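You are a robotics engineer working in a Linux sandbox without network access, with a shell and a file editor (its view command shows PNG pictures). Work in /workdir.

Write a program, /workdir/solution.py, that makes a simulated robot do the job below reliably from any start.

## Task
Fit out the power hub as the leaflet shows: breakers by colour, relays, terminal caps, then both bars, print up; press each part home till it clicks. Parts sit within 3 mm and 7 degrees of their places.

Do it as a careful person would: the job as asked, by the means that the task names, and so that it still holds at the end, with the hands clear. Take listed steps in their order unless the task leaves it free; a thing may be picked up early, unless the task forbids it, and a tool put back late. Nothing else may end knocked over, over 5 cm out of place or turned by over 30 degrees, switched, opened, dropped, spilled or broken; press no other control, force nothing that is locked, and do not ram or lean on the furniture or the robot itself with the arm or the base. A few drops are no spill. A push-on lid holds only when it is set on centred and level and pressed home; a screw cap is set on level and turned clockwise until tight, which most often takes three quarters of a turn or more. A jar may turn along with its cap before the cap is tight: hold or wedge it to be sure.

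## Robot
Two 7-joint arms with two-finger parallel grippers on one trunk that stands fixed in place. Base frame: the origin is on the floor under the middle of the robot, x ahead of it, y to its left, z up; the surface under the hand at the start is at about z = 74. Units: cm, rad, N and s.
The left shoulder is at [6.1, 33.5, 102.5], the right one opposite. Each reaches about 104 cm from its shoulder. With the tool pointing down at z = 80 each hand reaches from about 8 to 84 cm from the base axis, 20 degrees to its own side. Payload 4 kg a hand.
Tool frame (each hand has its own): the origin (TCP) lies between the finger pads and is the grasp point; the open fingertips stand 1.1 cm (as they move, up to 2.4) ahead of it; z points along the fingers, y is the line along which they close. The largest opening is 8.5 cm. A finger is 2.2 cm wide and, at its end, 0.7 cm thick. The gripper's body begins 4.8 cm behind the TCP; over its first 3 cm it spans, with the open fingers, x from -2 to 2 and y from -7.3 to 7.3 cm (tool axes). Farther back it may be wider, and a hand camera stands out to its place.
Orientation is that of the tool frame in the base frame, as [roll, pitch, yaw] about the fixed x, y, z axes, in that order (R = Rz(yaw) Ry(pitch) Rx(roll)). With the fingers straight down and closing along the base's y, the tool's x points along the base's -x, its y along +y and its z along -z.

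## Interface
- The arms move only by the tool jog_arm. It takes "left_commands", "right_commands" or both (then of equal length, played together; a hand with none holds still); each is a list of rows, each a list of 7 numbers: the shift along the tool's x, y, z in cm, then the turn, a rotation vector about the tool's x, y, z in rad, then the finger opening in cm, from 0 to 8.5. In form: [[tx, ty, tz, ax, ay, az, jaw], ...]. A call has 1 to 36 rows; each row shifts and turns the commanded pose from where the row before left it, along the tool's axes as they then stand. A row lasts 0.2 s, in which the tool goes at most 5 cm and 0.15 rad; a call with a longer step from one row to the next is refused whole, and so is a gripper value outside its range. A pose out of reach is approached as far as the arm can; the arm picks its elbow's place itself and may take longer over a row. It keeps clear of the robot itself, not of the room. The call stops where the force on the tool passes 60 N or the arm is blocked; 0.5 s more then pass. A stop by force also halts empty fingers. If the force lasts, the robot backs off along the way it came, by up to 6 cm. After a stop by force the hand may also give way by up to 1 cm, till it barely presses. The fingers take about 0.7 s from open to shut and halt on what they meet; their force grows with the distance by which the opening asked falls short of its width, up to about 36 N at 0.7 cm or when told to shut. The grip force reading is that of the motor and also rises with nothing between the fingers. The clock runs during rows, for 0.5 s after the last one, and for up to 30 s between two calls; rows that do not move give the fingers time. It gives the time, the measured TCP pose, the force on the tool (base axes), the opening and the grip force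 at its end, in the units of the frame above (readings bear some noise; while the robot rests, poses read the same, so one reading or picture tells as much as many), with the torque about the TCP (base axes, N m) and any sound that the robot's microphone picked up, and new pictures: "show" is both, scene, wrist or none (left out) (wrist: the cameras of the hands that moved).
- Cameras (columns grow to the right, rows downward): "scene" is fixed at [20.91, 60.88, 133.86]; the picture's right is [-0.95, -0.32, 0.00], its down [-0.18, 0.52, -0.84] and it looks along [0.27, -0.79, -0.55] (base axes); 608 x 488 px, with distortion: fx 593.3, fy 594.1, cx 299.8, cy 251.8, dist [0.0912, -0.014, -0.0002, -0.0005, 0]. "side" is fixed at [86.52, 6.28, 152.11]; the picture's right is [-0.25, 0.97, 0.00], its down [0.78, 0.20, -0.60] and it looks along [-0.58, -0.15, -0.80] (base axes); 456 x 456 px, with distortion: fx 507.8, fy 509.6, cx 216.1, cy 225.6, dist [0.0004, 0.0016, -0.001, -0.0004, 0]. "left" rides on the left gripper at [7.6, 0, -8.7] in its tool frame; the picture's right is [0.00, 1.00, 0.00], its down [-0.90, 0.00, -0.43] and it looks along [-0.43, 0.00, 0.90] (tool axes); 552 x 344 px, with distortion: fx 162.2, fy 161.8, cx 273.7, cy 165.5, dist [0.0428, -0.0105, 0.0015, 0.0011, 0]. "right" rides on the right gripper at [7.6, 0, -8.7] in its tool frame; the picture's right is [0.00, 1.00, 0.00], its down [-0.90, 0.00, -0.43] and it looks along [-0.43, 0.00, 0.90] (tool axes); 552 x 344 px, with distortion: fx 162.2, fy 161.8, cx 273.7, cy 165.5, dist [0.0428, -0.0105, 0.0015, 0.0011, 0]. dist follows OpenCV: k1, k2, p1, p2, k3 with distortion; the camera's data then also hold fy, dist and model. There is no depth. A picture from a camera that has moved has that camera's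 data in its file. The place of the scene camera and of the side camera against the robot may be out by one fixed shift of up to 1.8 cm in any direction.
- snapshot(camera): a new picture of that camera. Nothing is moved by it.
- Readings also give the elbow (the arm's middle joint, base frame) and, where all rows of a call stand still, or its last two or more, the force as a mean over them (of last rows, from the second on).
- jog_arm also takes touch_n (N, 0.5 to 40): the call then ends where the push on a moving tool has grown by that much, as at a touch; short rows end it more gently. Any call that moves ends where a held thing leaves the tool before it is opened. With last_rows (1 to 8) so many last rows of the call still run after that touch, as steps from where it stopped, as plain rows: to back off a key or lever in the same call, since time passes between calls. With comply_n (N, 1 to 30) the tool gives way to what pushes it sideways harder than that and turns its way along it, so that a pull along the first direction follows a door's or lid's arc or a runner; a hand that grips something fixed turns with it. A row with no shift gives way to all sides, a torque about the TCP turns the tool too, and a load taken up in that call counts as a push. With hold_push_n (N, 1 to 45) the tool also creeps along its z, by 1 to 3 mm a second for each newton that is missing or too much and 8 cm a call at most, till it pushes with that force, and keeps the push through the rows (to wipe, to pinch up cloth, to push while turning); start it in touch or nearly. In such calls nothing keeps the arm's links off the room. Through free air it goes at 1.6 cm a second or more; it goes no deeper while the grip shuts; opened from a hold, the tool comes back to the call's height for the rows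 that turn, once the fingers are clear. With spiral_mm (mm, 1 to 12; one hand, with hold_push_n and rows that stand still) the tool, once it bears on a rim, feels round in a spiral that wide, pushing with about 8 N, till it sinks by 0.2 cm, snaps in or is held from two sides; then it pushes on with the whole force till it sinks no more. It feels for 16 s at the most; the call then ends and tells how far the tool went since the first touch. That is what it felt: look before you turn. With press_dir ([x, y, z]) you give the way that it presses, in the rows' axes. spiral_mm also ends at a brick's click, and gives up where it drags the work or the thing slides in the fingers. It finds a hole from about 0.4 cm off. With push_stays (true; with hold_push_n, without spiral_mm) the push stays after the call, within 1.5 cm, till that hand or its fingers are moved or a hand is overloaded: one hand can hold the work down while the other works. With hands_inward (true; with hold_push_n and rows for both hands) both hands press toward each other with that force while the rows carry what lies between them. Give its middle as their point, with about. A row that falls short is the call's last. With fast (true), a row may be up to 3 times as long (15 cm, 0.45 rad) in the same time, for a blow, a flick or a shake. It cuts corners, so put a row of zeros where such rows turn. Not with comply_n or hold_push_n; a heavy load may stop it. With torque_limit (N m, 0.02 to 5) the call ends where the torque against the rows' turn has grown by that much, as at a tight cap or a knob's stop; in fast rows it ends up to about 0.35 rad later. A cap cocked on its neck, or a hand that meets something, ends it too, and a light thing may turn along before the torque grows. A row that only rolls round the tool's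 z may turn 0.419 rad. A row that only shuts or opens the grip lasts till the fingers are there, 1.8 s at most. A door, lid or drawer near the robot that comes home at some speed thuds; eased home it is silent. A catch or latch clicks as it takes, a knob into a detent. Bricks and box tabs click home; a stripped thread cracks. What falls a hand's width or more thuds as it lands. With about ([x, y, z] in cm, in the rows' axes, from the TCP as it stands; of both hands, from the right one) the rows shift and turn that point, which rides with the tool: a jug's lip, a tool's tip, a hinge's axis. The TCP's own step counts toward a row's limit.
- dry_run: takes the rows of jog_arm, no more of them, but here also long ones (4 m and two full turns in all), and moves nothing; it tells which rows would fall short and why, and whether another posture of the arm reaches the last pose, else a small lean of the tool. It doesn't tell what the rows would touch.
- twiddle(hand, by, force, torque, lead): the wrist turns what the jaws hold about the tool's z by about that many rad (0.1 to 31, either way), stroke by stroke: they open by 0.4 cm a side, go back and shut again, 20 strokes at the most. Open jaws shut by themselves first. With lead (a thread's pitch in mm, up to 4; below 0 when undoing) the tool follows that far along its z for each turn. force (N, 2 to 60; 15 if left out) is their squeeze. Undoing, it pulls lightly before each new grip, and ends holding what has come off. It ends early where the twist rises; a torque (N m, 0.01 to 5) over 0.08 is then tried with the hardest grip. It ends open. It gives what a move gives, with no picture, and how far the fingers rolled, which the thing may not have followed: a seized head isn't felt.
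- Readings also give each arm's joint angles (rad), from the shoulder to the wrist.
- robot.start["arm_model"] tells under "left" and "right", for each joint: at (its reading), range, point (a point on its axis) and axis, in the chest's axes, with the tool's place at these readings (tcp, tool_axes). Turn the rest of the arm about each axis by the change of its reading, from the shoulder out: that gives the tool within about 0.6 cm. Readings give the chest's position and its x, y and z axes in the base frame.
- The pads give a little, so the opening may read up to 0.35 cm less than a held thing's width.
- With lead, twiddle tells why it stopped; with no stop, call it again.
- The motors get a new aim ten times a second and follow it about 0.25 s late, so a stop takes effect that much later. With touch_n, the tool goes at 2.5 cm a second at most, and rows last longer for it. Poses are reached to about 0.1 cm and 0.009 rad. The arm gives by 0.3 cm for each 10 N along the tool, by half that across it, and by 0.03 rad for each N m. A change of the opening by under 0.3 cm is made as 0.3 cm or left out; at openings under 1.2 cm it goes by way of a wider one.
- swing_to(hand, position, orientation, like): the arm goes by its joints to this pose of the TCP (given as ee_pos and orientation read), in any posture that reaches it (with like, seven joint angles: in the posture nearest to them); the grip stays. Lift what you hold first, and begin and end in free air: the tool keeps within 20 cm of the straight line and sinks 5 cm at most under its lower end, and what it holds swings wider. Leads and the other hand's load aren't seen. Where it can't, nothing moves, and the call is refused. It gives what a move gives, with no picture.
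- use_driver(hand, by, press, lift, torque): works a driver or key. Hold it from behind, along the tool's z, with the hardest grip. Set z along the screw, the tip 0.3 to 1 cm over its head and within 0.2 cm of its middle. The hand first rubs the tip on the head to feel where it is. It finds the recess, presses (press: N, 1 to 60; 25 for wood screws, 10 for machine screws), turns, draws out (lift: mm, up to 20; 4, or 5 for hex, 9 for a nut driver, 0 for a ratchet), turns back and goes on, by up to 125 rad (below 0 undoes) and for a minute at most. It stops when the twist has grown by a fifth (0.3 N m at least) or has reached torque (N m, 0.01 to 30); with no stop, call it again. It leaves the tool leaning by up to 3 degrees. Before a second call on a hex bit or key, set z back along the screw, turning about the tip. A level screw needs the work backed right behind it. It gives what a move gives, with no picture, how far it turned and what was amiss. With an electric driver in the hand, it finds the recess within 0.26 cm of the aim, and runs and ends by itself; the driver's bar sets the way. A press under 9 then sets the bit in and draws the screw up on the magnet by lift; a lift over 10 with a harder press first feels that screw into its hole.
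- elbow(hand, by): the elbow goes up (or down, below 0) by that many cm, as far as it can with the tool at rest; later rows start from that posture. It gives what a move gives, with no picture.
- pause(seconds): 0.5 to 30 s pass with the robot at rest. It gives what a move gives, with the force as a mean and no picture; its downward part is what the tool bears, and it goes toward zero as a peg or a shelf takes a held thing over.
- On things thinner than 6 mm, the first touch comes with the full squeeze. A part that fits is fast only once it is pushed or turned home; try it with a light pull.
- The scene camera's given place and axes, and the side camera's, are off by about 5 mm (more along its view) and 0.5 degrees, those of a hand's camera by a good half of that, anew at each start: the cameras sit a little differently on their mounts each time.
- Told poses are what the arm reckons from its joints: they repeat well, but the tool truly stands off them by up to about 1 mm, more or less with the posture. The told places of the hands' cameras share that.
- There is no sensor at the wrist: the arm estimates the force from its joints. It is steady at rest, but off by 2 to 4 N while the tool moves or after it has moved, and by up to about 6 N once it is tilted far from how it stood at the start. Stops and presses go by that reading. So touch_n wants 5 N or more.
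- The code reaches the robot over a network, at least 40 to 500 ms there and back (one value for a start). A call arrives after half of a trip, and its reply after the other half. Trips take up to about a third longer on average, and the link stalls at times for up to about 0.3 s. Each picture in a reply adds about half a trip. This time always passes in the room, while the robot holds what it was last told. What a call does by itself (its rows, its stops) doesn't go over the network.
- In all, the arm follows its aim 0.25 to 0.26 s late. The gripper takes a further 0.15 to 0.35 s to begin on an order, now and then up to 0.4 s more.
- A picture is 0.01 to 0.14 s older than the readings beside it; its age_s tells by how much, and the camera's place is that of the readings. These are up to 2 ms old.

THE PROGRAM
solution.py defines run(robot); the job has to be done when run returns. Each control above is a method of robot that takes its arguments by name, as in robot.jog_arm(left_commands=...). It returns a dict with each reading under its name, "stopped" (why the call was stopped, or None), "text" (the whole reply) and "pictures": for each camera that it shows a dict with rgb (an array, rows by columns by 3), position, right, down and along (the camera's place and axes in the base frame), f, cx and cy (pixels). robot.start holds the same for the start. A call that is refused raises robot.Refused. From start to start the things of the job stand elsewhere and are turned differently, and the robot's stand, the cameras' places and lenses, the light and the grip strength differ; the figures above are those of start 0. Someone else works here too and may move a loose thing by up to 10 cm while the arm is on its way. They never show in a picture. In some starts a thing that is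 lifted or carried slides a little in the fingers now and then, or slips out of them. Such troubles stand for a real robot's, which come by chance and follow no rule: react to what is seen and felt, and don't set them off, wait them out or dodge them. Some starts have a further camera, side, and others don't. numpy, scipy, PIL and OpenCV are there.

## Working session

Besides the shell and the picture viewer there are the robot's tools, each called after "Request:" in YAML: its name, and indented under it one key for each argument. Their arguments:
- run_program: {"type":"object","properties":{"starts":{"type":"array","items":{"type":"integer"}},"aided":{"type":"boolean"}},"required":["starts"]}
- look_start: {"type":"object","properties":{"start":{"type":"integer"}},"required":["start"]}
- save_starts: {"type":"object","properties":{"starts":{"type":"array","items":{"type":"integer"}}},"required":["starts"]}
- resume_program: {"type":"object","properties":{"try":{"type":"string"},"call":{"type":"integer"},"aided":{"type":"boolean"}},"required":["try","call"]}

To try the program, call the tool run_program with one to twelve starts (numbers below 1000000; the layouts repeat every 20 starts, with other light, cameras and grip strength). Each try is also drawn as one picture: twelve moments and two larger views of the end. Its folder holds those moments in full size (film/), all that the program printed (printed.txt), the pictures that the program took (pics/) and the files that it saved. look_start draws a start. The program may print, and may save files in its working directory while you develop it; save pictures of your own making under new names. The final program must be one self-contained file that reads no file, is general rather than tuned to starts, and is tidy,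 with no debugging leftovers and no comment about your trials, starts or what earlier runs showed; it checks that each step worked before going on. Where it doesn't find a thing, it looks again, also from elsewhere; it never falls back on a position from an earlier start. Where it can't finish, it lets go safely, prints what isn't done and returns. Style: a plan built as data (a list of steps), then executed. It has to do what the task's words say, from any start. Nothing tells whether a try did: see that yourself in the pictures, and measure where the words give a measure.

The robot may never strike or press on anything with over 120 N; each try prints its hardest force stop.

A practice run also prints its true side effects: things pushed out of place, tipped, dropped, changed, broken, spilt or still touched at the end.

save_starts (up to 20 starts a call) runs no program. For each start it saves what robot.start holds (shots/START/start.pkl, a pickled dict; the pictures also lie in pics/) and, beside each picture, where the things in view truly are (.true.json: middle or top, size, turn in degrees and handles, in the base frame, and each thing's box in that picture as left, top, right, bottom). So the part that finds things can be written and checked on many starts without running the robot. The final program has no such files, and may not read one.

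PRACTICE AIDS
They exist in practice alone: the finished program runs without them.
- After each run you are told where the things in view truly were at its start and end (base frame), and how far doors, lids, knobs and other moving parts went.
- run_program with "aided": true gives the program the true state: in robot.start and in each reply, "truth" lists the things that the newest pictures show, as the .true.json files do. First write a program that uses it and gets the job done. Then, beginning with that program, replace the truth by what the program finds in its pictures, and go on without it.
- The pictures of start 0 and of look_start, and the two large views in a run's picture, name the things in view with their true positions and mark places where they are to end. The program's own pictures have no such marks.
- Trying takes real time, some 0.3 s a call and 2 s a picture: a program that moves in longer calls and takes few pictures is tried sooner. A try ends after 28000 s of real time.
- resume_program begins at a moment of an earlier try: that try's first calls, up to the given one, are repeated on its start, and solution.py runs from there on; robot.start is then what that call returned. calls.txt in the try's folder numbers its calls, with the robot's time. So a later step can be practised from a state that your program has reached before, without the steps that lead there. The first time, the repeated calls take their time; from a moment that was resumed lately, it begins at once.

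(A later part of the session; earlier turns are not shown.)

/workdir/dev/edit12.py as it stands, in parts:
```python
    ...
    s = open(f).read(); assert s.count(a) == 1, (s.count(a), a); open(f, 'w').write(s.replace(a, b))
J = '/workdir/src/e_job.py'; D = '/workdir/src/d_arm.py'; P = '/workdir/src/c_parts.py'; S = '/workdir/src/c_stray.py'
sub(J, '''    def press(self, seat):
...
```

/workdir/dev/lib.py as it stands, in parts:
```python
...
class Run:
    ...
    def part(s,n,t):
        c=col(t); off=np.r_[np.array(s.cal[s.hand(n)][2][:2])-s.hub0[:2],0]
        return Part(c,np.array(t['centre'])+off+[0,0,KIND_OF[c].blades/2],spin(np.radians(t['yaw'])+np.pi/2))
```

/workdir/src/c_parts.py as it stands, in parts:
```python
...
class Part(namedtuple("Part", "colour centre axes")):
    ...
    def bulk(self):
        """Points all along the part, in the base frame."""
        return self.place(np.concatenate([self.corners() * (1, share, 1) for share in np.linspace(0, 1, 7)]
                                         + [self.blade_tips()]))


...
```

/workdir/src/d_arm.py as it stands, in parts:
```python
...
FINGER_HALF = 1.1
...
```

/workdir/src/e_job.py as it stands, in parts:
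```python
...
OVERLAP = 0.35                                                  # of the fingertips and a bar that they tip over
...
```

```bash
cd /workdir; grep "inspect" runs/030_start41/log.txt | sed 's/.*score/s/; s/ foot.*//; s/  */ /g' | tr '\n' ';'; echo; echo; awk '/DROPPED at/{p=1} p' runs/029_start41/log.txt | grep "inspect\|draw\|DROPPED at" | sed 's/.*score [0-9.]*//; s/ foot.*//; s/\] [0-9.]* Pose.*/]/; s/  */ /g; s/74.5 *//' | tail -n +20 | tr '\n' ' '
```

```text
s 0.80 [35.86 17.24 74.5 ] tilt 180;s 0.81 [35.96 16.87 74.5 ] tilt 180;s 0.82 [35.84 16.66 74.5 ] tilt 180;s 0.83 [35.25 18.99 74.5 ] tilt 180;s 0.83 [35.27 18.84 74.5 ] tilt 180;s 0.81 [35.31 18.66 74.5 ] tilt 180;s 0.84 [35.45 16.4 74.5 ] tilt 180;s 0.81 [35.74 14.02 74.5 ] tilt 180;s 0.83 [35.05 16.16 74.5 ] tilt 180;s 0.83 [34.34 18.29 74.5 ] tilt 180;s 0.81 [34.93 16.12 74.5 ] tilt 180;s 0.83 [35.57 13.96 74.5 ] tilt 180;s 0.83 [35.29 16.14 74.5 ] tilt 180;s 0.84 [35.12 18.4 74.5 ] tilt 180;

 [35.88 17.23 ] tilt 180  draw [ 0.5 -2.5 0. ]  [35.84 17.11 ] tilt 180  draw [ 0.4 -2.5 0. ]  [35.77 17.13 ] tilt 180  draw [ 0.4 -2.5 0. ]  [35.56 18. ] tilt 180  draw [ 0.4 -2.5 0. ]  [35.6 17.36 ] tilt 180  draw [ 0.4 -2.5 0. ]  [35.62 16.98 ] tilt 180  draw [ 0.4 -2.5 0. ]  [35.86 16.1 ] tilt 180  [42.19 -1.32 ] tilt 0  draw [ 0.2 -2.5 0. ]  [35.84 15.76 ] tilt 180  draw [-0.2 2.5 0. ]  [35.74 16.45 ] tilt 180  draw [ 0.2 -2.5 0. ]  [35.7 16.26 ] tilt 180  draw [ 0.2 -2.5 0. ]  [35.6 15.36 ] tilt 180  draw [-0.4 2.5 0. ]  [35.17 17.48 ] tilt 180  draw [ 0.4 -2.5 0. ]  [35.32 16.69 ] tilt 180  [35.28 16.68 ] tilt 180  draw [ 0.5 -2.4 0. ]  [35.41 16.17 ] tilt 180  draw [ 0.5 -2.5 0. ]  [35.56 15.21 ] tilt 180  draw [ 0.6 -2.4 0. ]  [35.63 14.69 ] tilt 180  draw [ 0.6 -2.4 0. ]  [35.65 14.59 ] tilt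 180  draw [ 0.6 -2.4 0. ]  [35.64 14.29 ] tilt 180  draw [ 0.6 -2.4 0. ]  [35.58 14.18 ] tilt 180  draw [ 0.7 -2.4 0. ]  [35.6 14.22 ] tilt 180  draw [ 0.7 -2.4 0. ]  [35.92 13.11 74.8 ] tilt 90  draw [ 0.7 -2.4 0. ]  [35.95 12.57 ] tilt 0  DROPPED at [47.1 -6.1 86.9]  [38.51 -5.36 74.82] tilt 98  draw [-2.3 0.9 0. ]  [37.85 -5.25 ] tilt 180  draw [ 2.3 -0.9 0. ]  [39.96 -5.95 ] tilt 180  draw [-2.3 0.9 0. ]  [39. -5.51 74.8 ] tilt 90  draw [-2.3 0.9 0. ]  [38.35 -5.43 ] tilt 0 
```

```bash
cd /workdir && ls && ls dev src && wc -l src/*.py && cat src/e_job.py
```

```text
dev
pics
runs
shots
solution.py
src
start0
v
dev:
bardrops.py
base.py
build.py
col.py
collect.py
drops.py
edit1.py
edit10.py
edit11.py
edit12.py
edit2.py
edit3.py
edit4.py
edit9.py
fallen.py
final_v3.py
final_v4.py
foot.pkl
geo.py
harness.py
hubc.py
hubs.pkl
hubs_true.pkl
hubz.py
leaf.py
leans.py
lib.py
located.pkl
mkreg.py
mont.py
o1.txt
o2.txt
push1.py
push2.py
reg.pkl
reg.py
repress.py
show.py
src_v1
src_v2
src_v3
src_v4
t1.py
t10.py
t11.py
t12.py
t13.py
t14.py
t15.py
t16.py
t17.py
t18.py
t19.py
t2.py
t20.py
t21.py
t22.py
t23.py
t24.py
t25.py
t26.py
t27.py
t28.py
t29.py
t3.py
t30.py
t31.py
t32.py
t33.py
t34.py
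t4.py
t5.py
t6.py
t7.py
t8.py
t9.py
topple.py
topple2.py
unused.py

src:
a_head.py
b_hub.py
c_parts.py
c_stray.py
d_arm.py
e_job.py
   94 src/a_head.py
  207 src/b_hub.py
  369 src/c_parts.py
  168 src/c_stray.py
  444 src/d_arm.py
  650 src/e_job.py
 1932 total


# ------------------------------------------------------------------ the job

PARKED = np.array([42.0, 41.0, 105.0])
LOOKOUTS = ((57, 0), (69, 0), (46, 0), (60, 14), (60, -14))     # x, y
HUB_VIEWS = ((0.0, 17), (0.9, 24), (1.6, 17), (3.1, 19))        # yaw, distance
BENCH_VIEWS = ((-19, 14), (-4, 19))                             # u, and v to the arm's own side
SEARCH_VIEWS = ((-16, 0), (0, 0), (-19, 18), (-19, -18), (-3, 20), (-3, -20), (8, 9), (8, -9), (-10, 34), (-10, -34))
CLOSE_GAZES = ((-0.38, 0, 1), (-0.12, 0.75, 1), (0.18, 0, 1), (-0.12, -0.75, 1))
LOOK = 4.5                                                      # height of the last look over a grip
HOPS = ((0, 0), (0, 0.14), (0, -0.14), (0.22, 0), (-0.22, 0), (0.2, 0.15), (-0.2, -0.15), (0.2, -0.15),
        (-0.2, 0.15), (0, 0.3), (0, -0.3), (0.42, 0), (-0.42, 0))
HARDEST_PRESS = 48.0                                            # N
LONGEST_LEAD = 3.2                                              # of the aim; a call that ends with more is the last
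SIDEWAYS_GIVE = 0.03                                            # cm for each N
DRAW, TOPPLE = 4.5, 2.5                                         # strokes that draw a part clear and tip a bar over
OVERLAP = 0.35                                                  # of the fingertips and a bar that they tip over
CERTAIN = 9.0                                                   # worth of a part seen from several sides
ATTEMPTS = 7
UNREADABLE = (ValueError, IndexError, cv2.error)                # raised where a picture yields nothing to fit


class Job:
    def __init__(self, robot):
        self.robot, self.arms = robot, [Arm(robot, "left"), Arm(robot, "right")]
        self.hub = self.active = None
        self.loose, self.racks, self.fitted, self.room = [], [], [], []
        self.seat = None            # the seat that is being filled
        self.doubtful = []          # filled seats whose parts may have been pulled out again
        self.held = None            # the part in the active hand, in the tool's frame
        self.disturbed = None       # the part that has been touched and isn't home yet, as last known
        self.balked = False         # whether the last try to take a part has failed
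        self.surveyed = False       # whether the bench has been looked over anew for this seat

    # -- taking turns

    def stand_ready(self):
        for arm in self.arms:
            ready = Pose(PARKED * (1, arm.side, 1), arm.side * 0.5, 0.0)
            try:
                arm.swing(ready)
            except self.robot.Refused:
                arm.travel(ready)
            arm.parked = True

    def park(self, arm):
        if not arm.parked:
            arm.travel(Pose(PARKED * (1, arm.side, 1), arm.side * np.clip(arm.side * arm.pose.yaw, 0.5, 3.2), 0.0))
            arm.parked = True

    def use(self, arm):
        for other in self.arms:
            if other is not arm:
                self.park(other)
        self.active, arm.parked = arm, False

    def withdraw(self):
        for arm in self.arms:
            self.park(arm)

    def viewpoint(self, arm, target, distance, yaw=0.0, gaze=GAZE):
        return arm.viewpoint(target, distance, yaw, gaze, self.room)

    def view_from(self, arm, pose):
        self.use(arm)
        arm.travel(pose, show="wrist")
        return arm.view()

    def look(self, arm, target, distance, yaw=0.0):
        pose = self.viewpoint(arm, target, distance, yaw)
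        return pose and self.view_from(arm, pose)

    def arms_for(self, target):
        """The arms, the handier one for this place first."""
        return sorted(self.arms, key=lambda arm: -arm.side * target[1] - 8 * (arm is self.active))

    def look_with_either(self, target, distance, yaw=0.0):
        return next(filter(None, (self.look(arm, target, distance, yaw) for arm in self.arms_for(target))), None)

    # -- getting to know the bench

    def find_hub(self):
        for arm in self.arms:
            for x, y in LOOKOUTS:
                view = self.look(arm, np.array([x, y, DECK]), 37)
                if view:
                    hub, count = max((lock_on_hub(view, guess) for guess in guess_hub(view)), key=lambda lock: lock[1])
                    print("hub", np.round(hub, 2), count)  #dev
                    if count >= 12:
                        view = self.look(arm, hub.point(0, 0), 22) or view
                        near = [Hub(*hub.point(0, v)[:2], hub.yaw) for v in (0, -2.4, 2.4)]
                        hub, count = max((lock_on_hub(view, guess) for guess in near), key=lambda lock: lock[1])
                        print("  close", np.round(hub, 2), count)  #dev
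                        if count >= 18:
                            self.hub, self.room = hub, surroundings(hub)
                            return
        raise Trouble("the hub wasn't found")

    def calibrate(self, index):
        """Learn how a hand's camera sits, and what the deck looks like to it."""
        arm = self.arms[index]
        views = [self.look(arm, self.hub.point(0, 0), distance, yaw) for yaw, distance in HUB_VIEWS]
        pictures = [view.picture for view in views if view]
        found = calibrate(pictures, self.hub)
        if found is None:
            raise Trouble(f"the {arm.hand} camera's views of the hub don't agree")
        arm.fix, arm.hub = found
        self.hub = arm.hub
        views = [View(picture, arm.fix) for picture in pictures]
        arm.white = deck_white(views, arm.hub)
        marks = np.ma.masked_invalid([deck_marks(view, arm.hub) for view in views])
        arm.deck_pattern = np.ma.median(marks, 0).filled(0).astype(np.float32)
        views = [View(picture, arm.fix, arm.white) for picture in pictures]
        self.room = surroundings(arm.hub, *leaflet_foot(views, arm.hub))
        print("cal", arm.hand, arm.fix.round(3), np.round(arm.hub, 3), arm.white.round(2))  #dev

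    def wanted(self, colour):
        return [seat for seat in SEATS if seat.colour == colour and seat not in self.fitted]

    def note_parts(self, view):
        """Add what the view shows to the list of loose parts."""
        for colour in filter(self.wanted, KIND_OF):
            for score, part in find_parts(view, colour, self.hub):
                if score < 0.3 or (np.abs(self.hub.local(part.centre)) < PLATE_HALF).all():
                    continue
                worth = score * ramp(np.linalg.norm(part.centre - view.origin), 90, 25)
                same = [old for old in self.loose
                        if old.part.colour == colour and np.linalg.norm(old.part.centre - part.centre) < 2.0]
                if all(old.worth < worth for old in same):
                    self.loose = [old for old in self.loose if not any(old is x for x in same)]
                    self.loose.append(Sighting(worth, part))

    def survey(self, index):
        arm = self.arms[index]
        for u, v in BENCH_VIEWS:
            view = self.look(arm, self.hub.point(u, arm.side * v, RACK), 27)
            if view:
                self.note_parts(view)
        racked = [part for colour in KIND_OF for part in self.candidates(colour)
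                  if part.kind.blades and arm.side * self.hub.local(part.centre)[1] > 0]
        self.racks += filter(None, [rack_of(racked)])
        print("loose", " ".join(f"{x.part.colour[:3]}:{x.worth:.2f}:{x.part.centre[0]:.1f},{x.part.centre[1]:.1f},{np.degrees(x.part.yaw):.0f}" for x in sorted(self.loose, key=lambda x: (x.part.colour, -x.worth))))  #dev
        print("racks", [(r.centre.round(1), np.degrees(np.arctan2(r.axes[1, 0], r.axes[0, 0])).round(1), r.half[1].round(1)) for r in self.racks])  #dev

    def candidates(self, colour):
        ranked = sorted((seen for seen in self.loose if seen.part.colour == colour), key=lambda seen: -seen.worth)
        return [seen.part for seen in ranked[:len(self.wanted(colour))]]

    def forget(self, part):
        self.loose = [seen for seen in self.loose
                      if seen.part.colour != part.colour or np.linalg.norm(seen.part.centre - part.centre) > 1.5]

    def known_parts(self):
        loose = [part for colour in KIND_OF for part in self.candidates(colour)]
        return loose + [seated(self.hub, seat) for seat in self.fitted]

    def things(self, but=None):
        return hub_boxes(self.hub) + self.racks + [box_of(part) for part in self.known_parts() if part is not but]

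    # -- looking for a part that isn't where it should be

    def cover_others(self, view, colour):
        """Leave out of the view the parts of a colour that are accounted for."""
        others = [seated(self.hub, seat) for seat in self.fitted if seat.colour == colour]
        for part in others + self.candidates(colour)[:len(self.wanted(colour)) - 1]:
            view.cover(part.place(part.corners()))

    def inspect(self, colour, place, yaw=0.0, expected=None):
        """Look at a place from several sides; the part that lies there, or None."""
        distance = CRUISE + 6.4 - place[2]
        options = [(arm, [*filter(None, (self.viewpoint(arm, place, distance, yaw, gaze) for gaze in CLOSE_GAZES))])
                   for arm in self.arms_for(place)]
        arm, poses = max(options, key=lambda option: len(option[1]))
        views = [self.view_from(arm, pose) for pose in poses]
        for view in views:
            self.cover_others(view, colour)
        score, part = locate(views, colour, place, self.things()) if len(views) >= 2 else (0.0, None)
        print(f"  inspect {arm.hand} {len(views)} at {place.round(1)} score {score:.2f}", part and f"{part.place((0, 0, -part.kind.blades / 2)).round(2)} tilt {np.degrees(np.arccos(np.clip(part.axes[2, 2], -1, 1))):.0f} foot {part.foot:.2f}", [(t["centre"], t["tilt"]) for t in arm.reply.get("truth", []) if np.linalg.norm(t["centre"] - place) < 3])  #dev
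        if score < 0.52 or not could_rest(part, self.hub, self.things(), self.room):
            return None
        lying_cap = part.kind is CAP and abs(part.axes[2, 2]) < 0.5
        if expected and lying_cap and part.axes[:, 2] @ expected.axes[:, 2] < -0.7:
            part = part._replace(axes=part.axes * (1, -1, -1))      # the ends of a lying cap look much alike
        self.forget(part)
        self.loose.append(Sighting(CERTAIN, part))
        return part

    def search_from(self, colour, targets, yaw):
        """Look toward each of the places and inspect what has the colour; the first part found, or None."""
        tried = []
        for target in targets:
            view = self.look_with_either(target, 27, yaw)
            if not view:
                continue
            self.cover_others(view, colour)
            spots = colour_spots([view], [colour_map(view, colour)], KIND_OF[colour], bench(self.hub, RACK + 0.4))
            spots = [(strength - 0.05 * np.linalg.norm(spot - target), spot) for strength, spot in spots
                     if np.linalg.norm(spot - target) < 24 and all(np.linalg.norm(spot - old) > 3 for old in tried)]
            print("  spots", target.round(0), [(round(float(a), 1), b[:2].round(1)) for a, b in sorted(spots, key=lambda spot: -spot[0])[:4]])  #dev
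            for _, spot in sorted(spots, key=lambda spot: -spot[0])[:2]:
                tried.append(spot)
                part = self.inspect(colour, spot, yaw)
                if part:
                    return part
        return None

    def search(self, colour, near, can_wait=False):
        """Look for a part of this colour, first near a place, then farther off, then all over from another side."""
        lookouts = [self.hub.point(u, v, RACK) for u, v in SEARCH_VIEWS]
        lookouts.sort(key=lambda at: np.linalg.norm(at - near))
        found = any(self.search_from(colour, [np.r_[near[:2], RACK]] + lookouts, yaw) for yaw in (0.0, 0.9, 2.2))
        if not found and not can_wait:
            raise Hopeless(f"the {colour} part can't be found")

    # -- taking a part

    def grips(self, part, goals, but):
        obstacles = self.room + self.things(but)
        options = [grip for arm in self.arms for grip in grips(arm, part, goals, obstacles)]
        return sorted(options, key=lambda grip: grip.cost)

    def grip_for_seat(self, part, seat, but=None):
        """The best grip that takes the part straight to the seat, or None; only a breaker goes there lying."""
        if part.kind is not BREAKER and part.axes[2, 2] < 0.8:
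            return None
        return next(iter(self.grips(part, led_in(self.hub, seat), but or part)), None)

    def grip_for_turning(self, part, seat):
        """The best grip that sets the part down on free table, to be taken to its seat from there, or None."""
        ends, sides = [(0, 1, 0), (0, -1, 0)], [(1, 0, 0), (-1, 0, 0)]
        ups = {BREAKER: ends + sides, BAR: [UP, -UP] + sides}.get(part.kind, [UP] + ends + sides)
        options = []
        for grip in self.grips(part, resting_poses(self.hub, part, ups, self.things(part)), part):
            if sum(cost < 60 for cost, _ in options) >= 5:
                break
            onward = self.grip_for_seat(grip.goal, seat, but=part)
            options.append((grip.cost + (onward.cost if onward else 80 - 20 * grip.goal.axes[2, 2]), grip))
        return min(options, key=lambda option: option[0])[1] if options else None

    def choose(self, seat):
        """A part that has just been found again, else the one that leaves the other seats parts in reach."""
        parts = self.candidates(seat.colour)
        if not parts:
            raise Trouble(f"no {seat.colour} part is in sight")
        if any(seen.part is parts[0] and seen.worth == CERTAIN for seen in self.loose):
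            return parts[0]
        seats = [seat] + [other for other in self.wanted(seat.colour) if other != seat][:len(parts) - 1]
        table = [[self.grip_for_seat(part, other) for part in parts] for other in seats]
        return parts[linear_sum_assignment([[grip.cost if grip else 99.0 for grip in row] for row in table])[1][0]]

    def plan_grip(self, part, seat):
        if not part.stands:
            self.withdraw()
< truncated lines 359-452 >
... to set the part down")
        self.set_down(pose)
        self.balked = False

    def lies_cramped(self, part):
        obstacles = self.room[1:] + self.things(part)
        return clearance(part.bulk(), obstacles) < 4.0 and not plugged_in(part, obstacles)

    def strokes(self, part, spot, way, yaws):
        """The ways in which a hand has room to draw its shut fingertips along from a spot on the part."""
        obstacles = self.room[1:] + self.things(part)
        for arm, yaw, lean in product(self.arms, yaws, (0.0, 0.3, -0.3, 0.5, -0.5)):
            pose = arm.reachable(pose_with((0, 0, TIP), spot, yaw, lean))
            if pose and arm.reachable(pose.shifted(way)):
                cost = sum(stance_cost(arm, pose.shifted(share * way), 0.0, 0.0, obstacles) for share in (0, 0.5, 1))
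                if cost < np.inf:
                    yield Stroke(cost + LEAN_COST * abs(lean), arm, pose, way)

    def clearing_strokes(self, part):
        """Strokes that draw a part toward free table."""
        obstacles, bulk = self.room[1:] + self.things(part), part.bulk() + 0.5 * UP
        ways = [DRAW * spin(yaw)[:, 0] for yaw in AROUND]
        ways = [way for way in ways if way[0] > 0 or self.hub.local(part.centre + way)[0] > FOREFIELD[0]]
        rooms = np.array([[clearance(bulk + share * way, obstacles) for share in (0.2, 0.4, 0.7, 1)] for way in ways])
        way = ways[(rooms.sum(1) + 10 * np.minimum(rooms, 0).sum(1)).argmax()]
        rise = (np.array(part.kind.size) / 2 / (np.abs(part.axes[2]) + 1e-6)).min() - 0.15
        return [*self.strokes(part, part.centre + rise * UP, way, AROUND)]

    def toppling_strokes(self, part):
        """Strokes that tip a bar on the table a quarter turn toward print up, bearing on the edge of its top."""
        if part.kind is not BAR or part.axes[2, 2] > 0.5 or part.centre[2] > TABLE + 1.1:
            return []
        bulk, strokes = part.bulk(), []
        for yaw in headings(part):
            way = spin(yaw)[:, 1]
            if way @ part.axes[:, 2] < 0.5 and clearance(bulk + TOPPLE * way, self.room[1:] + self.things(part)) > 0.3:
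                ahead, rise = ((bulk - part.centre) @ np.c_[way, UP]).max(0) + (FINGER_HALF - OVERLAP, -0.15)
                spot = part.centre + ahead * way + rise * UP
                strokes += self.strokes(part, spot, TOPPLE * way, (yaw - np.pi / 2, yaw + np.pi / 2))
        return strokes

    def drag(self, part, strokes):
        if not strokes:
            raise Trouble(f"the {part.colour} part can't be gripped")
        _, arm, pose, way = min(strokes, key=lambda stroke: stroke.cost)
        print("  draw", way.round(1), _, pose)  #dev
        self.use(arm)
        arm.jaw = 0.0
        arm.travel(pose.shifted(3.0 * UP))
        self.forget(part)
        self.disturbed = part.moved(shift(way, 0.7))
        arm.move(pose, pace=0.2, touch_n=6)
        arm.play(arm.still(4) + arm.step(way, pace=0.4), hold_push_n=6)
        arm.play(arm.step(3.0 * UP, pace=1.0))

    # -- putting it in

    def line_up(self, grip, seat):
        """Carry the part over its seat; the pose that leads it in, from how both are seen there."""
        arm = grip.arm
        self.carry(grip.put.shifted((grip.part.kind.enter + 1.1) * UP), show="wrist")
        view, here = arm.view(), arm.pose
        self.held = relative(look_at_carried(view, carried(self.held, here), here.axes), here)
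        known, seen = match_marks(view, arm.hub, arm.deck_pattern, SLITS + PRINTS)
        hub, count = shifted_hub(arm.hub, known, seen, (seat.u, seat.v)) if len(known) >= 3 else (arm.hub, 0)
        print(f"  held {look_at_carried.log} marks {count}/{len(known)} {(hub.point(seat.u, seat.v) - arm.hub.point(seat.u, seat.v))[:2].round(2)} {hub.yaw - arm.hub.yaw:.3f}")  #dev
        return leading_pose(here, self.held, led_in(hub if count >= 3 else arm.hub, seat)[0])

    def lead_in(self, arm, put, kind):
        """Lower the held part into its seat, feeling round for it if it stands on the rim."""
        mouth = put.at[2] + kind.enter
        for hop in HOPS:
            above = put.at_height(mouth + 0.3).shifted(spin(self.hub.yaw) @ np.r_[hop, 0])
            arm.settle(above)
            aim, by = mouth - arm.pose.at[2], arm.pose.at[2] - put.at[2]
            while by:
                if arm.play(arm.step(-by * UP, pace=0.3) + arm.still(3)):
                    raise Trouble("the part was stopped on its way in")
                aim, depth = aim + by, mouth - arm.pose.at[2]
                print(f"  lead {hop} aim {aim:.2f} depth {depth:.2f} off {(arm.pose.at - above.at)[:2].round(2)} F {arm.force}")  #dev
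                if depth > kind.enter - 0.15:
                    if aim > kind.enter + 0.1 and "snap" not in arm.heard:
                        arm.play(arm.step((aim - kind.enter) * UP, pace=0.25))
                    return
                by = 0.45 if aim - depth < (1.4 if depth > 0.2 else 0.75) else 0.0
            arm.play(arm.step((aim + 0.3) * UP, pace=0.5))
        raise Trouble("the part didn't find its seat")

    def bear_down(self, arm, home):
        """Push straight down, harder and harder till the part clicks; the rows that ease off again.

        home is the TCP's height once the part is home. The arm is springy: its aim goes well below that,
        and aside as far as keeps the push from going sideways.
        """
        aim, idle = arm.pose.at, arm.force
        by = (home - 0.3 - aim[2]) * UP
        log = []  #dev
        for _ in range(16):
            if arm.play(arm.step(by, pace=0.45) + arm.still(2)):
                print("  press", *log, "stopped", arm.force, arm.heard, arm.reply["stopped"][:50])  #dev
                return []
            aim, force = aim + by, arm.force
            log.append(f"{arm.pose.at[2] - home:.2f}/{force[2]:.0f}({force[0]:.0f},{force[1]:.0f})")  #dev
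            if "snap" in arm.heard or force[2] > HARDEST_PRESS or arm.pose.at[2] < home - 0.45:
                break
            aside = (force - idle)[:2] * SIDEWAYS_GIVE * ramp(force[2], 3, 8)
            by, lead = np.r_[aside, -np.clip((HARDEST_PRESS + 2 - force[2]) / 25, 0.15, 0.55)], aim - arm.pose.at
            if np.linalg.norm(lead + by) > LONGEST_LEAD:
                by = lead * min((HARDEST_PRESS + 1) / max(force[2], 1) - 1, 1.3)
        print("  press", *log, arm.heard, f"lean {arm.pose.lean:.2f} aim {(aim - arm.pose.at).round(1)}")  #dev
        return arm.step(arm.pose.at - aim, pace=0.9)

    def pressing_pose(self, seat):
        """An arm, and its pose with the shut fingertips on the middle of the seated part."""
        part, obstacles = seated(self.hub, seat), self.room + self.things()
        options = []
        for arm in self.arms:
            top = seated(arm.hub, seat).top
            for lean in np.arange(-0.5, 0.51, 0.05):
                edge = (np.clip(lean / 0.1, -1, 1) * (FINGER_HALF - 0.2), 0, TIP)
                for yaw in part.yaw + np.arange(4) * np.pi / 2:
                    pose = arm.reachable(pose_with(edge, top, yaw, lean))
                    if pose and room_for_hand(pose.shifted(0.4 * UP), 0.0, 0.0, obstacles) > 0.15:
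                        away = abs(pose.yaw - arm.pose.yaw) + (0 if arm is self.active else 5)
                        options.append((LEAN_COST * abs(lean) + 2 * away, arm, pose))
        if not options:
            raise Trouble("the part can't be pressed")
        return min(options, key=lambda option: option[0])[1:]

    def press(self, seat, may_be_home=True):
        """Press the part till it clicks; one that may be home already has to bear the hardest press at its height."""
        arm, pose = self.pressing_pose(seat)
        self.use(arm)
        arm.jaw = 0.0
        arm.travel(pose.shifted(1.6 * UP))
        arm.heard.clear()
        ease_off = self.bear_down(arm, pose.at[2])
        proud, force = arm.pose.at[2] - pose.at[2], arm.force[2]
        arm.play(ease_off + arm.step(1.5 * UP))
        if "snap" not in arm.heard and not (may_be_home and abs(proud) < 0.25 and force > HARDEST_PRESS - 8):
            raise Trouble("the part didn't click home")

    def insert(self, grip, seat):
        """Lead the held part into its seat, let go, and press it unless it has clicked home already."""
        arm, kind = grip.arm, grip.part.kind
        put = self.line_up(grip, seat)
        arm.heard.clear()
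        self.lead_in(arm, put, kind)
        if kind is RELAY and "snap" not in arm.heard:
            arm.play(self.bear_down(arm, put.at[2] + kind.enter - kind.mouth + kind.home) + arm.still())
        self.let_go()
        print("  heard", arm.heard) if "pop" in arm.heard else None  #dev
        if "snap" not in arm.heard or "pop" in arm.heard:
            self.press(seat, may_be_home="snap" in arm.heard)

    def fill(self, seat):
        print("==", seat)  #dev
        self.seat = seat
        part = self.choose(seat)
        for _ in range(6):
            if in_seat(part, seated(self.hub, seat)):
                self.forget(part)
                self.disturbed = part
                self.press(seat)
                break
            toppling, cramped = self.toppling_strokes(part), self.lies_cramped(part)
            grip = None if toppling or self.balked and cramped else self.approach(part, seat)
            self.balked = bool(grip)
            if grip:
                self.take(grip)
                self.balked = False
                if in_seat(grip.goal, seated(self.hub, seat)):
                    self.insert(grip, seat)
                    break
                self.set_down(grip.put)
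            else:
                self.drag(part, toppling or cramped and self.clearing_strokes(part))
            part = self.inspect(seat.colour, self.disturbed.centre, expected=self.disturbed)
            if not part:
                raise Trouble("the part didn't stay where it was put")
            self.disturbed = None
        else:
            raise Trouble("the part couldn't be turned upright")
        self.fitted.append(seat)
        self.seat, self.disturbed, self.balked, self.surveyed = None, None, False, False

    def strike_off(self, seat):
        self.fitted.remove(seat)
        self.disturbed = seated(self.hub, seat)

    def press_again(self):
        """Once something has been heard to pop out, press each fitted part that no bar covers."""
        if any(arm.popped for arm in self.arms):
            barred = [seat.u for seat in self.fitted if KIND_OF[seat.colour] is BAR]
            self.doubtful = [seat for seat in self.fitted
                             if KIND_OF[seat.colour] is not BREAKER or seat.u not in barred]
            for arm in self.arms:
                arm.popped = False
        while self.doubtful:
            seat = self.doubtful.pop()
            self.strike_off(seat)
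            self.press(seat)
            self.fitted.append(seat)
            self.disturbed = None

    def fit(self, seat):
        """Fill the seat, and anew each earlier one that has lost its part."""
        while True:
            self.press_again()
            empty = [due for due in SEATS[:SEATS.index(seat) + 1] if due not in self.fitted]
            if not empty:
                return
            self.fill(self.seat or empty[0])

    def check(self, seats):
        """See that each of the seats holds its part."""
        self.fit(seats[-1])
        view = self.look_with_either(self.hub.point(0, np.mean([seat.v for seat in seats])), 20)
        for seat in seats:
            part = seated(self.hub, seat)
            print("  check", seat, round(top_seen(view, part), 2), round(print_seen([view], part, 1)[0], 2))  #dev
            if view and (top_seen(view, part) < 0.25 or part.kind is BAR and print_seen([view], part, 1)[0] < 0.04):
                self.strike_off(seat)
                raise Trouble(f"the {seat.colour} part isn't in its seat as it should be")

    # -- when a step has gone wrong

    def free_hand(self):
        """Leave the hand empty and clear of everything."""
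        arm = self.active
        if self.held and arm.jaw == 0 and arm.gap > width_of(self.held) - 0.3:
            self.put_aside()
        elif self.held:
            self.disturbed, self.held = carried(self.held, arm.pose), None
        elif arm.jaw == 0 and arm.gap > 0.3:
            arm.jaw = arm.gap + ROOM_TO_LET_GO
            arm.play(arm.still(2))
        arm.move(arm.pose.at_height(max(arm.pose.at[2], CRUISE)), pace=2.0)

    def recover(self):
        """Free the hand and find the part for the seat anew."""
        if self.active:
            self.free_hand()
        if self.disturbed:
            colour = self.disturbed.colour
            self.search(colour, self.disturbed.centre, can_wait=bool(self.candidates(colour)))
            self.disturbed = None
        elif self.seat and self.surveyed:
            self.search(self.seat.colour, self.active.pose.at)
        elif self.seat:
            self.loose, self.surveyed = [seen for seen in self.loose if seen.worth == CERTAIN], True
            for index in (0, 1) if self.active is self.arms[0] else (1, 0):
                self.survey(index)

    def give_up(self):
        for action in (self.free_hand, self.free_hand, self.withdraw) if self.active else ():
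            try:
                action()
            except (Trouble, self.robot.Refused, *UNREADABLE) as trouble:
                print(f"While clearing the hands: {trouble}")


Step = namedtuple("Step", "name action arguments")


def make_plan():
    plan = [Step("stand ready", Job.stand_ready, ()), Step("find the hub", Job.find_hub, ())]
    for index, side in enumerate(("left", "right")):
        plan.append(Step(f"sight the hub with the {side} camera", Job.calibrate, (index,)))
        plan.append(Step(f"find the parts on the {side}", Job.survey, (index,)))
    for seats in LEAFLET:
        kind = KIND_OF[seats[0].colour].name
        for seat in seats:
            row = "near" if seat.u == NEAR else "far"
            plan.append(Step(f"fit the {seat.colour} {kind} at {seat.v} cm in the {row} row", Job.fit, (seat,)))
        plan.append(Step(f"check the {kind}s", Job.check, (seats,)))
    return plan + [Step("take the hands away", Job.withdraw, ())]


def carry_out(job, step):
    """Try a step, setting things right after each failure; whether it got done."""
    for attempt in range(ATTEMPTS):
        try:
            if attempt:
                job.recover()
            step.action(job, *step.arguments)
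            return True
        except (Trouble, job.robot.Refused, *UNREADABLE) as trouble:
            print(f"Could not yet {step.name}: {trouble}")
            if isinstance(trouble, Hopeless):
                break
    return False


def run(robot):
    job, plan = Job(robot), make_plan()
    while plan and carry_out(job, plan[0]):
        plan.pop(0)
    if plan:
        job.give_up()
        print("Not done: " + "; ".join(step.name for step in plan))
    else:
        print("The hub is fitted out.")
```

```bash
cd /workdir && sed -n 195,330p src/e_job.py
```

```text
                continue
            self.cover_others(view, colour)
            spots = colour_spots([view], [colour_map(view, colour)], KIND_OF[colour], bench(self.hub, RACK + 0.4))
            spots = [(strength - 0.05 * np.linalg.norm(spot - target), spot) for strength, spot in spots
                     if np.linalg.norm(spot - target) < 24 and all(np.linalg.norm(spot - old) > 3 for old in tried)]
            print("  spots", target.round(0), [(round(float(a), 1), b[:2].round(1)) for a, b in sorted(spots, key=lambda spot: -spot[0])[:4]])  #dev
            for _, spot in sorted(spots, key=lambda spot: -spot[0])[:2]:
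                tried.append(spot)
                part = self.inspect(colour, spot, yaw)
                if part:
                    return part
        return None

    def search(self, colour, near, can_wait=False):
        """Look for a part of this colour, first near a place, then farther off, then all over from another side."""
        lookouts = [self.hub.point(u, v, RACK) for u, v in SEARCH_VIEWS]
        lookouts.sort(key=lambda at: np.linalg.norm(at - near))
        found = any(self.search_from(colour, [np.r_[near[:2], RACK]] + lookouts, yaw) for yaw in (0.0, 0.9, 2.2))
        if not found and not can_wait:
            raise Hopeless(f"the {colour} part can't be found")

    # -- taking a part

    def grips(self, part, goals, but):
        obstacles = self.room + self.things(but)
        options = [grip for arm in self.arms for grip in grips(arm, part, goals, obstacles)]
        return sorted(options, key=lambda grip: grip.cost)

    def grip_for_seat(self, part, seat, but=None):
        """The best grip that takes the part straight to the seat, or None; only a breaker goes there lying."""
        if part.kind is not BREAKER and part.axes[2, 2] < 0.8:
            return None
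        return next(iter(self.grips(part, led_in(self.hub, seat), but or part)), None)

    def grip_for_turning(self, part, seat):
        """The best grip that sets the part down on free table, to be taken to its seat from there, or None."""
        ends, sides = [(0, 1, 0), (0, -1, 0)], [(1, 0, 0), (-1, 0, 0)]
        ups = {BREAKER: ends + sides, BAR: [UP, -UP] + sides}.get(part.kind, [UP] + ends + sides)
        options = []
        for grip in self.grips(part, resting_poses(self.hub, part, ups, self.things(part)), part):
            if sum(cost < 60 for cost, _ in options) >= 5:
                break
            onward = self.grip_for_seat(grip.goal, seat, but=part)
            options.append((grip.cost + (onward.cost if onward else 80 - 20 * grip.goal.axes[2, 2]), grip))
        return min(options, key=lambda option: option[0])[1] if options else None

    def choose(self, seat):
        """A part that has just been found again, else the one that leaves the other seats parts in reach."""
        parts = self.candidates(seat.colour)
        if not parts:
            raise Trouble(f"no {seat.colour} part is in sight")
        if any(seen.part is parts[0] and seen.worth == CERTAIN for seen in self.loose):
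            return parts[0]
        seats = [seat] + [other for other in self.wanted(seat.colour) if other != seat][:len(parts) - 1]
        table = [[self.grip_for_seat(part, other) for part in parts] for other in seats]
        return parts[linear_sum_assignment([[grip.cost if grip else 99.0 for grip in row] for row in table])[1][0]]

    def plan_grip(self, part, seat):
        if not part.stands:
            self.withdraw()
        grip = self.grip_for_seat(part, seat)
        if not grip:
            self.withdraw()
        return grip or self.grip_for_turning(part, seat)

    def approach(self, part, seat):
        """The grip for the part, or None; over one that stands upright the hand first stops to see how it does."""
        grip = self.plan_grip(part, seat)
        for _ in range(4 if grip and part.stands else 0):
            arm, stance = grip.arm, grip.pick.shifted(LOOK * UP)
            arm.jaw = grip.opening
            score, part = look_closely(self.view_from(arm, stance), grip.part)
            print(f"  look {arm.hand} {score:.2f} moved {(part.centre - grip.part.centre).round(2)} {np.degrees(part.yaw - grip.part.yaw):.1f} at {part.centre.round(2)} yaw {np.degrees(part.yaw):.1f} rack {np.degrees(squared_in_rack(part, self.racks).yaw - part.yaw):.1f}")  #dev
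            self.forget(grip.part)
            if score < 0.3:
                raise Trouble(f"the {seat.colour} part isn't where it was")
            part = squared_in_rack(part, self.racks)
            self.loose.append(Sighting(1 + score, part))
            grip = self.plan_grip(part, seat)
            if not grip:
                raise Trouble(f"the {seat.colour} part can't be gripped where it stands")
            if grip.arm is arm and np.linalg.norm((grip.pick.at - stance.at)[:2]) < 1.0 and (
                    abs(grip.pick.yaw - stance.yaw) < 0.2):
                break
        return grip

    def take(self, grip):
        arm, part = grip.arm, grip.part
        self.use(arm)
        arm.jaw = grip.opening
        arm.travel(grip.pick.shifted((bite(part, grip.pick) + 1.5) * UP))
        self.forget(part)
        self.disturbed = part
        if arm.move(grip.pick, pace=0.6, touch_n=10):
            arm.blocked.append(grip.pick)
            raise Trouble("the hand met something on the way down")
        arm.settle(grip.pick, within=0.07)
        arm.jaw = 0.0
        arm.play(arm.still(2), show="wrist")
        held, low, before = in_hand(part, arm.pose), arm.pose, arm.view()
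        print(f"  grip gap {arm.gap} off {(arm.pose.at - grip.pick.at).round(2)} F {arm.force} lean {grip.pick.lean:.2f}>{grip.put.lean:.2f} yaw {grip.pick.yaw:.2f}>{grip.put.yaw:.2f} cost {grip.cost:.1f}")  #dev
        if abs(arm.gap - width_of(held)) > 0.3:
            raise Trouble(f"the fingers closed to {arm.gap} cm instead of {width_of(held)}")
        part = look_at_gripped(before, carried(held, low), low.axes)
        self.held = relative(part, low)
        print("  gripped", look_at_gripped.log)  #dev
        racked = plugged_in(part, self.racks)
        arm.move(low.shifted(2.0 * UP), pace=0.7, show="wrist" if racked else "none")
        if arm.pose.at[2] < low.at[2] + 1.0:
            self.let_go()
            raise Trouble("the part didn't come up")
        if racked and rack_came_along(before, arm.view(), part, arm.pose.at - low.at):
            print("  rack", rack_came_along.log)  #dev
            arm.move(low, pace=0.4)
            self.let_go()
            self.disturbed, self.surveyed = None, False
            raise Trouble("the rack came up with the part")
        print("  rack", rack_came_along.log) if racked else None  #dev
        if abs(arm.gap - width_of(held)) > 0.13:
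            raise Trouble("the part is held askew")

    def carry(self, goal, **options):
        arm = self.active
        arm.travel(goal, **options)
        if arm.gap < width_of(self.held) - 0.3:
            raise Trouble("the part has slipped out of the fingers")

    def let_go(self):
        arm = self.active
        self.disturbed, self.held = carried(self.held, arm.pose), None
        arm.jaw = arm.gap + ROOM_TO_LET_GO
        arm.play(arm.still(2) + arm.step((bite(self.disturbed, arm.pose) + 0.8) * UP, pace=0.6))

    def set_down(self, pose):
        """Lower the held part onto the table under the pose, and let go."""
        pose = pose.shifted((TABLE + 0.05 - carried(self.held, pose).foot) * UP)
```

```bash
cd /workdir && cat src/a_head.py && cat dev/build.py dev/bardrops.py dev/drops.py dev/topple2.py
```

```text
"""Fit out the power hub as its leaflet shows: breakers, relays, terminal caps, bars.

Lengths are in cm, angles in rad. The hub's own frame has u toward its far row
and v toward the terminals.
"""
import re
from collections import namedtuple
from functools import lru_cache
from itertools import combinations, product

import cv2
import numpy as np
from scipy.optimize import least_squares, linear_sum_assignment
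from scipy.spatial.transform import Rotation

# ------------------------------------------------------------------ the kit

TABLE = 74.0
DECK = TABLE + 3.2                      # top face of the hub
RACK = TABLE + 1.9                      # top face of a parts rack
PLATE = TABLE + 0.4                     # the hub's base plate
FOREFIELD = (-21.0, -12.0)              # u of the free strip of table before the hub
HUB_HALF = np.array([5.6, 12.0])
PLATE_HALF = np.array([6.9, 13.3])
NEAR, FAR = -3.0, 3.0                   # u of the two rows
BREAKER_V = (1.0, -1.4, -3.8, -6.2, -8.6)
RELAY_V, STUD_V, BAR_V = 6.2, 10.3, -3.8
BAR_HOLE = 7.0                          # from the middle of a bar to each hole

# size: the body along u, v and z as it sits on the hub; blades: what stands out below it;
# rest, mouth, home: height of the body's top where it is laid out, where the part meets
# the mouth of its seat and where it is home; bite: how far down it the fingertips reach;
# enter: how far it is led into its seat before it is let go.
Kind = namedtuple("Kind", "name size blades rest mouth home bite enter")
BREAKER = Kind("breaker", (2.9, 0.9, 2.2), 1.2, RACK + 2.2, DECK + 3.4, DECK + 2.2, 1.0, 0.65)
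RELAY = Kind("relay", (2.6, 2.6, 2.5), 1.2, RACK + 2.5, DECK + 3.7, DECK + 2.5, 1.0, 0.65)
CAP = Kind("cap", (2.2, 2.2, 2.0), 0.0, TABLE + 2.0, DECK + 3.3, DECK + 2.0, 1.2, 0.8)
BAR = Kind("bar", (1.6, 15.8, 1.0), 0.0, TABLE + 1.0, DECK + 4.2, DECK + 3.3, 0.8, 0.7)
KIND_OF = {"orange": BREAKER, "green": BREAKER, "yellow": BREAKER, "blue": RELAY,
           "red": CAP, "black": CAP, "white": BAR}

Seat = namedtuple("Seat", "colour u v")
LEAFLET = [
    [Seat(c, NEAR, v) for c, v in zip(("orange", "green", "orange", "yellow", "green"), BREAKER_V)],
    [Seat(c, FAR, v) for c, v in zip(("yellow", "orange", "green", "orange", "yellow"), BREAKER_V)],
    [Seat("blue", FAR, RELAY_V), Seat("blue", NEAR, RELAY_V)],
    [Seat("red", FAR, STUD_V), Seat("black", NEAR, STUD_V)],
    [Seat("white", FAR, BAR_V), Seat("white", NEAR, BAR_V)],
]
SEATS = [seat for group in LEAFLET for seat in group]

# Dark slits on the hub's deck (u, v, length), and the middles of its printed marks.
SLITS = ([(u + du, v, 0.85) for u in (NEAR, FAR) for du in (-0.8, 0.8) for v in BREAKER_V]
         + [(u + du, RELAY_V + dv, 0.7) for u in (NEAR, FAR) for du in (-0.65, 0.65) for dv in (-0.8, 0.8)])
PRINTS = ([(u, v) for u in (-4.9, 4.9) for v in BREAKER_V]
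          + [(0.0, v) for v in (6.9, 5.5, -0.8, -2.0, -3.2, -4.5, -5.8, -7.0)]
          + [(-1.1, STUD_V), (1.1, STUD_V)])

UP = np.array([0.0, 0.0, 1.0])
AROUND = np.arange(12) * np.pi / 6


def spin(yaw):
    c, s = np.cos(yaw), np.sin(yaw)
    return np.array([(c, -s, 0), (s, c, 0), (0, 0, 1)])


def turn_onto(a, b):
    """The least turn that brings one unit vector onto another."""
    return Rotation.align_vectors([b], [a])[0].as_matrix()


def square_to(ways):
    """Unit vectors at right angles to vectors in a plane."""
    return ways[..., ::-1] * (1, -1) / (np.linalg.norm(ways, axis=-1, keepdims=True) + 1e-9)


def wrap(angle, period=2 * np.pi):
    return (angle + period / 2) % period - period / 2


def ramp(x, zero, one):
    return np.clip((x - zero) / (one - zero), 0.0, 1.0)


class Hub(namedtuple("Hub", "x y yaw")):
    def point(self, u, v, z=DECK):
        c, s = np.cos(self.yaw), np.sin(self.yaw)
        return np.stack(np.broadcast_arrays(self.x + c * u - s * v, self.y + s * u + c * v, z), -1)

    def local(self, point):
        d = np.asarray(point)[..., :2] - (self.x, self.y)
        return d @ spin(self.yaw)[:2, :2]

import glob,sys
src=''.join(open(f).read() for f in sorted(glob.glob('/workdir/src/[a-z]_*.py')))
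if sys.argv[1]=='final': src=''.join(l for l in src.splitlines(True) if not l.rstrip().endswith('#dev'))
else:
    src+=open('/workdir/dev/harness.py').read()
    for extra in sys.argv[2:]: src+=open(f'/workdir/dev/{extra}.py').read()
compile(src,'s','exec'); open('/workdir/solution.py','w').write(src); print(len(src.splitlines()),'lines')

_plain_run = _run
def _run(robot):
    rng = np.random.default_rng(int(abs(robot.start['left_ee_pos'][0]) * 1000))
    doomed = set(SEATS[14:])
    line_up = Job.line_up
    def dropping(self, grip, seat):
        if seat not in doomed: return line_up(self, grip, seat)
        doomed.remove(seat); arm = grip.arm; here = arm.pose
        goal = grip.put.at_height(CRUISE); u = rng.uniform(-7, -2.5)
        goal = goal.shifted((u - seat.u, rng.uniform(-2, 2), 0))._replace(yaw=goal.yaw + rng.uniform(-0.1, 0.1))
        arm.move(here.at_height(CRUISE), goal); arm.jaw = arm.gap + 1.2; arm.play(arm.still(3))
        print('  DROPPED at', arm.pose.at.round(1))
        raise Trouble('DROPPED')
    Job.line_up = dropping
    _plain_run(robot)

_plain_run = _run
def _run(robot):
    rng = np.random.default_rng(int(abs(robot.start['left_ee_pos'][0]) * 1000))
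    seats = [s for g in LEAFLET for s in g]
    doomed = {seats[k] for k in [*rng.choice(10, 2, replace=False), rng.choice([10, 11]), rng.choice([12, 13])]}
    if rng.random() < 0.5: doomed.add(seats[rng.choice([14, 15])])
    line_up = Job.line_up
    def dropping(self, grip, seat):
        if seat not in doomed: return line_up(self, grip, seat)
        doomed.remove(seat); arm = grip.arm; here = arm.pose
        rows = arm.path([here.at_height(CRUISE), grip.put.at_height(CRUISE)])
        k = max(rng.integers(1, len(rows)) - 1, 1)
        arm.play(rows[:k] + [r[:6] + [arm.gap + 1.2] for r in rows[k:k + 3]]); arm.play(arm.still(2)); arm.yaw = arm.yaw_by_wrist(here.yaw)
        print('  DROPPED at', arm.pose.at.round(1))
        raise Trouble('DROPPED')
    Job.line_up = dropping
    _plain_run(robot)

def _run(robot):
    global OVERLAP
    job = Job(robot); job.hub = Hub(52.45, -0.95, -0.002); job.room = surroundings(job.hub); job.fitted = list(SEATS[:-1])
    for a, hb, fx, w in zip(job.arms, [(52.514, -1.019, -0.006), (52.391, -0.889, 0.002)], [[0.134, -0.307, 0.305, 0.004, 0.001, 0.002], [-0.135, 0.229, -0.16, -0.002, -0.002, 0]], [(1.08, 1.02, .91), (1.06, 1.01, .92)]):
        a.hub = Hub(*hb); a.fix = np.array(fx); a.white = np.array(w); a.yaw = a.yaw_by_wrist(0.0); a.parked = a.hand == 'right'
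    job.arms[0].jaw = 0.0
    job.racks = [Box(np.array([46.3, 23.6, 75.]), spin(np.radians(-114.5)), np.array([2.75, 14.1, 0.95]))]
    def truth():
        return [(t['centre'], t['tilt']) for t in job.active.reply.get('truth', []) if 'bar' in t['name'] and t['centre'][1] > 3]
    part = job.inspect('white', np.array([35.9, 17.7, 74.5]))
    for k, OVERLAP in enumerate((0.35,) * 6 + (0.55,) * 6 + (0.75,) * 4):
        way = np.array([0, -1.0 if k % 4 < 2 else 1.0, 0])
        flat = abs(part.axes[2, 2]) > 0.5
        fake = part if (part.axes[2, 2] < -0.5 if flat else part.axes[:, 2] @ way < 0) else part._replace(axes=part.axes * (-1, 1, -1))
        job.forget(part)
        strokes = [s for s in job.toppling_strokes(fake) if s.way @ way > 0]
        if not strokes: print('T none', k); continue
        t0 = truth(); job.drag(part, strokes)
        part = job.inspect('white', job.disturbed.centre, expected=job.disturbed)
        print('T', k, OVERLAP, t0, '->', truth())
        if not part:
            job.search('white', job.disturbed.centre); part = job.candidates('white')[0]
```

```bash
cd /workdir && cat > dev/edit13.py <<'EOF'
def sub(f,a,b):
    s=open(f).read(); assert s.count(a)==1,(f,a,s.count(a)); open(f,'w').write(s.replace(a,b))
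E='/workdir/src/e_job.py'
sub('/workdir/src/a_head.py','from itertools import combinations, product','from itertools import combinations, cycle, product')
sub(E,'OVERLAP = 0.35                                                  # of the fingertips and a bar that they tip over',
      'OVERLAPS = (0.35, 0.22, 0.28, 0.15, 0.45)                       # of the fingertips and a bar that they tip over')
sub(E,'''        self.surveyed = False       # whether the bench has been looked over anew for this seat
''','''        self.surveyed = False       # whether the bench has been looked over anew for this seat
        self.overlaps = cycle(OVERLAPS)
''')
sub(E,'''        bulk, strokes = part.bulk(), []
''','''        bulk, overlap, strokes = part.bulk(), next(self.overlaps), []
''')
sub(E,'(FINGER_HALF - OVERLAP, -0.15)','(FINGER_HALF - overlap, -0.15)')
EOF
python3 dev/edit13.py && python3 dev/build.py dev bardrops
```

```text
1992 lines
```

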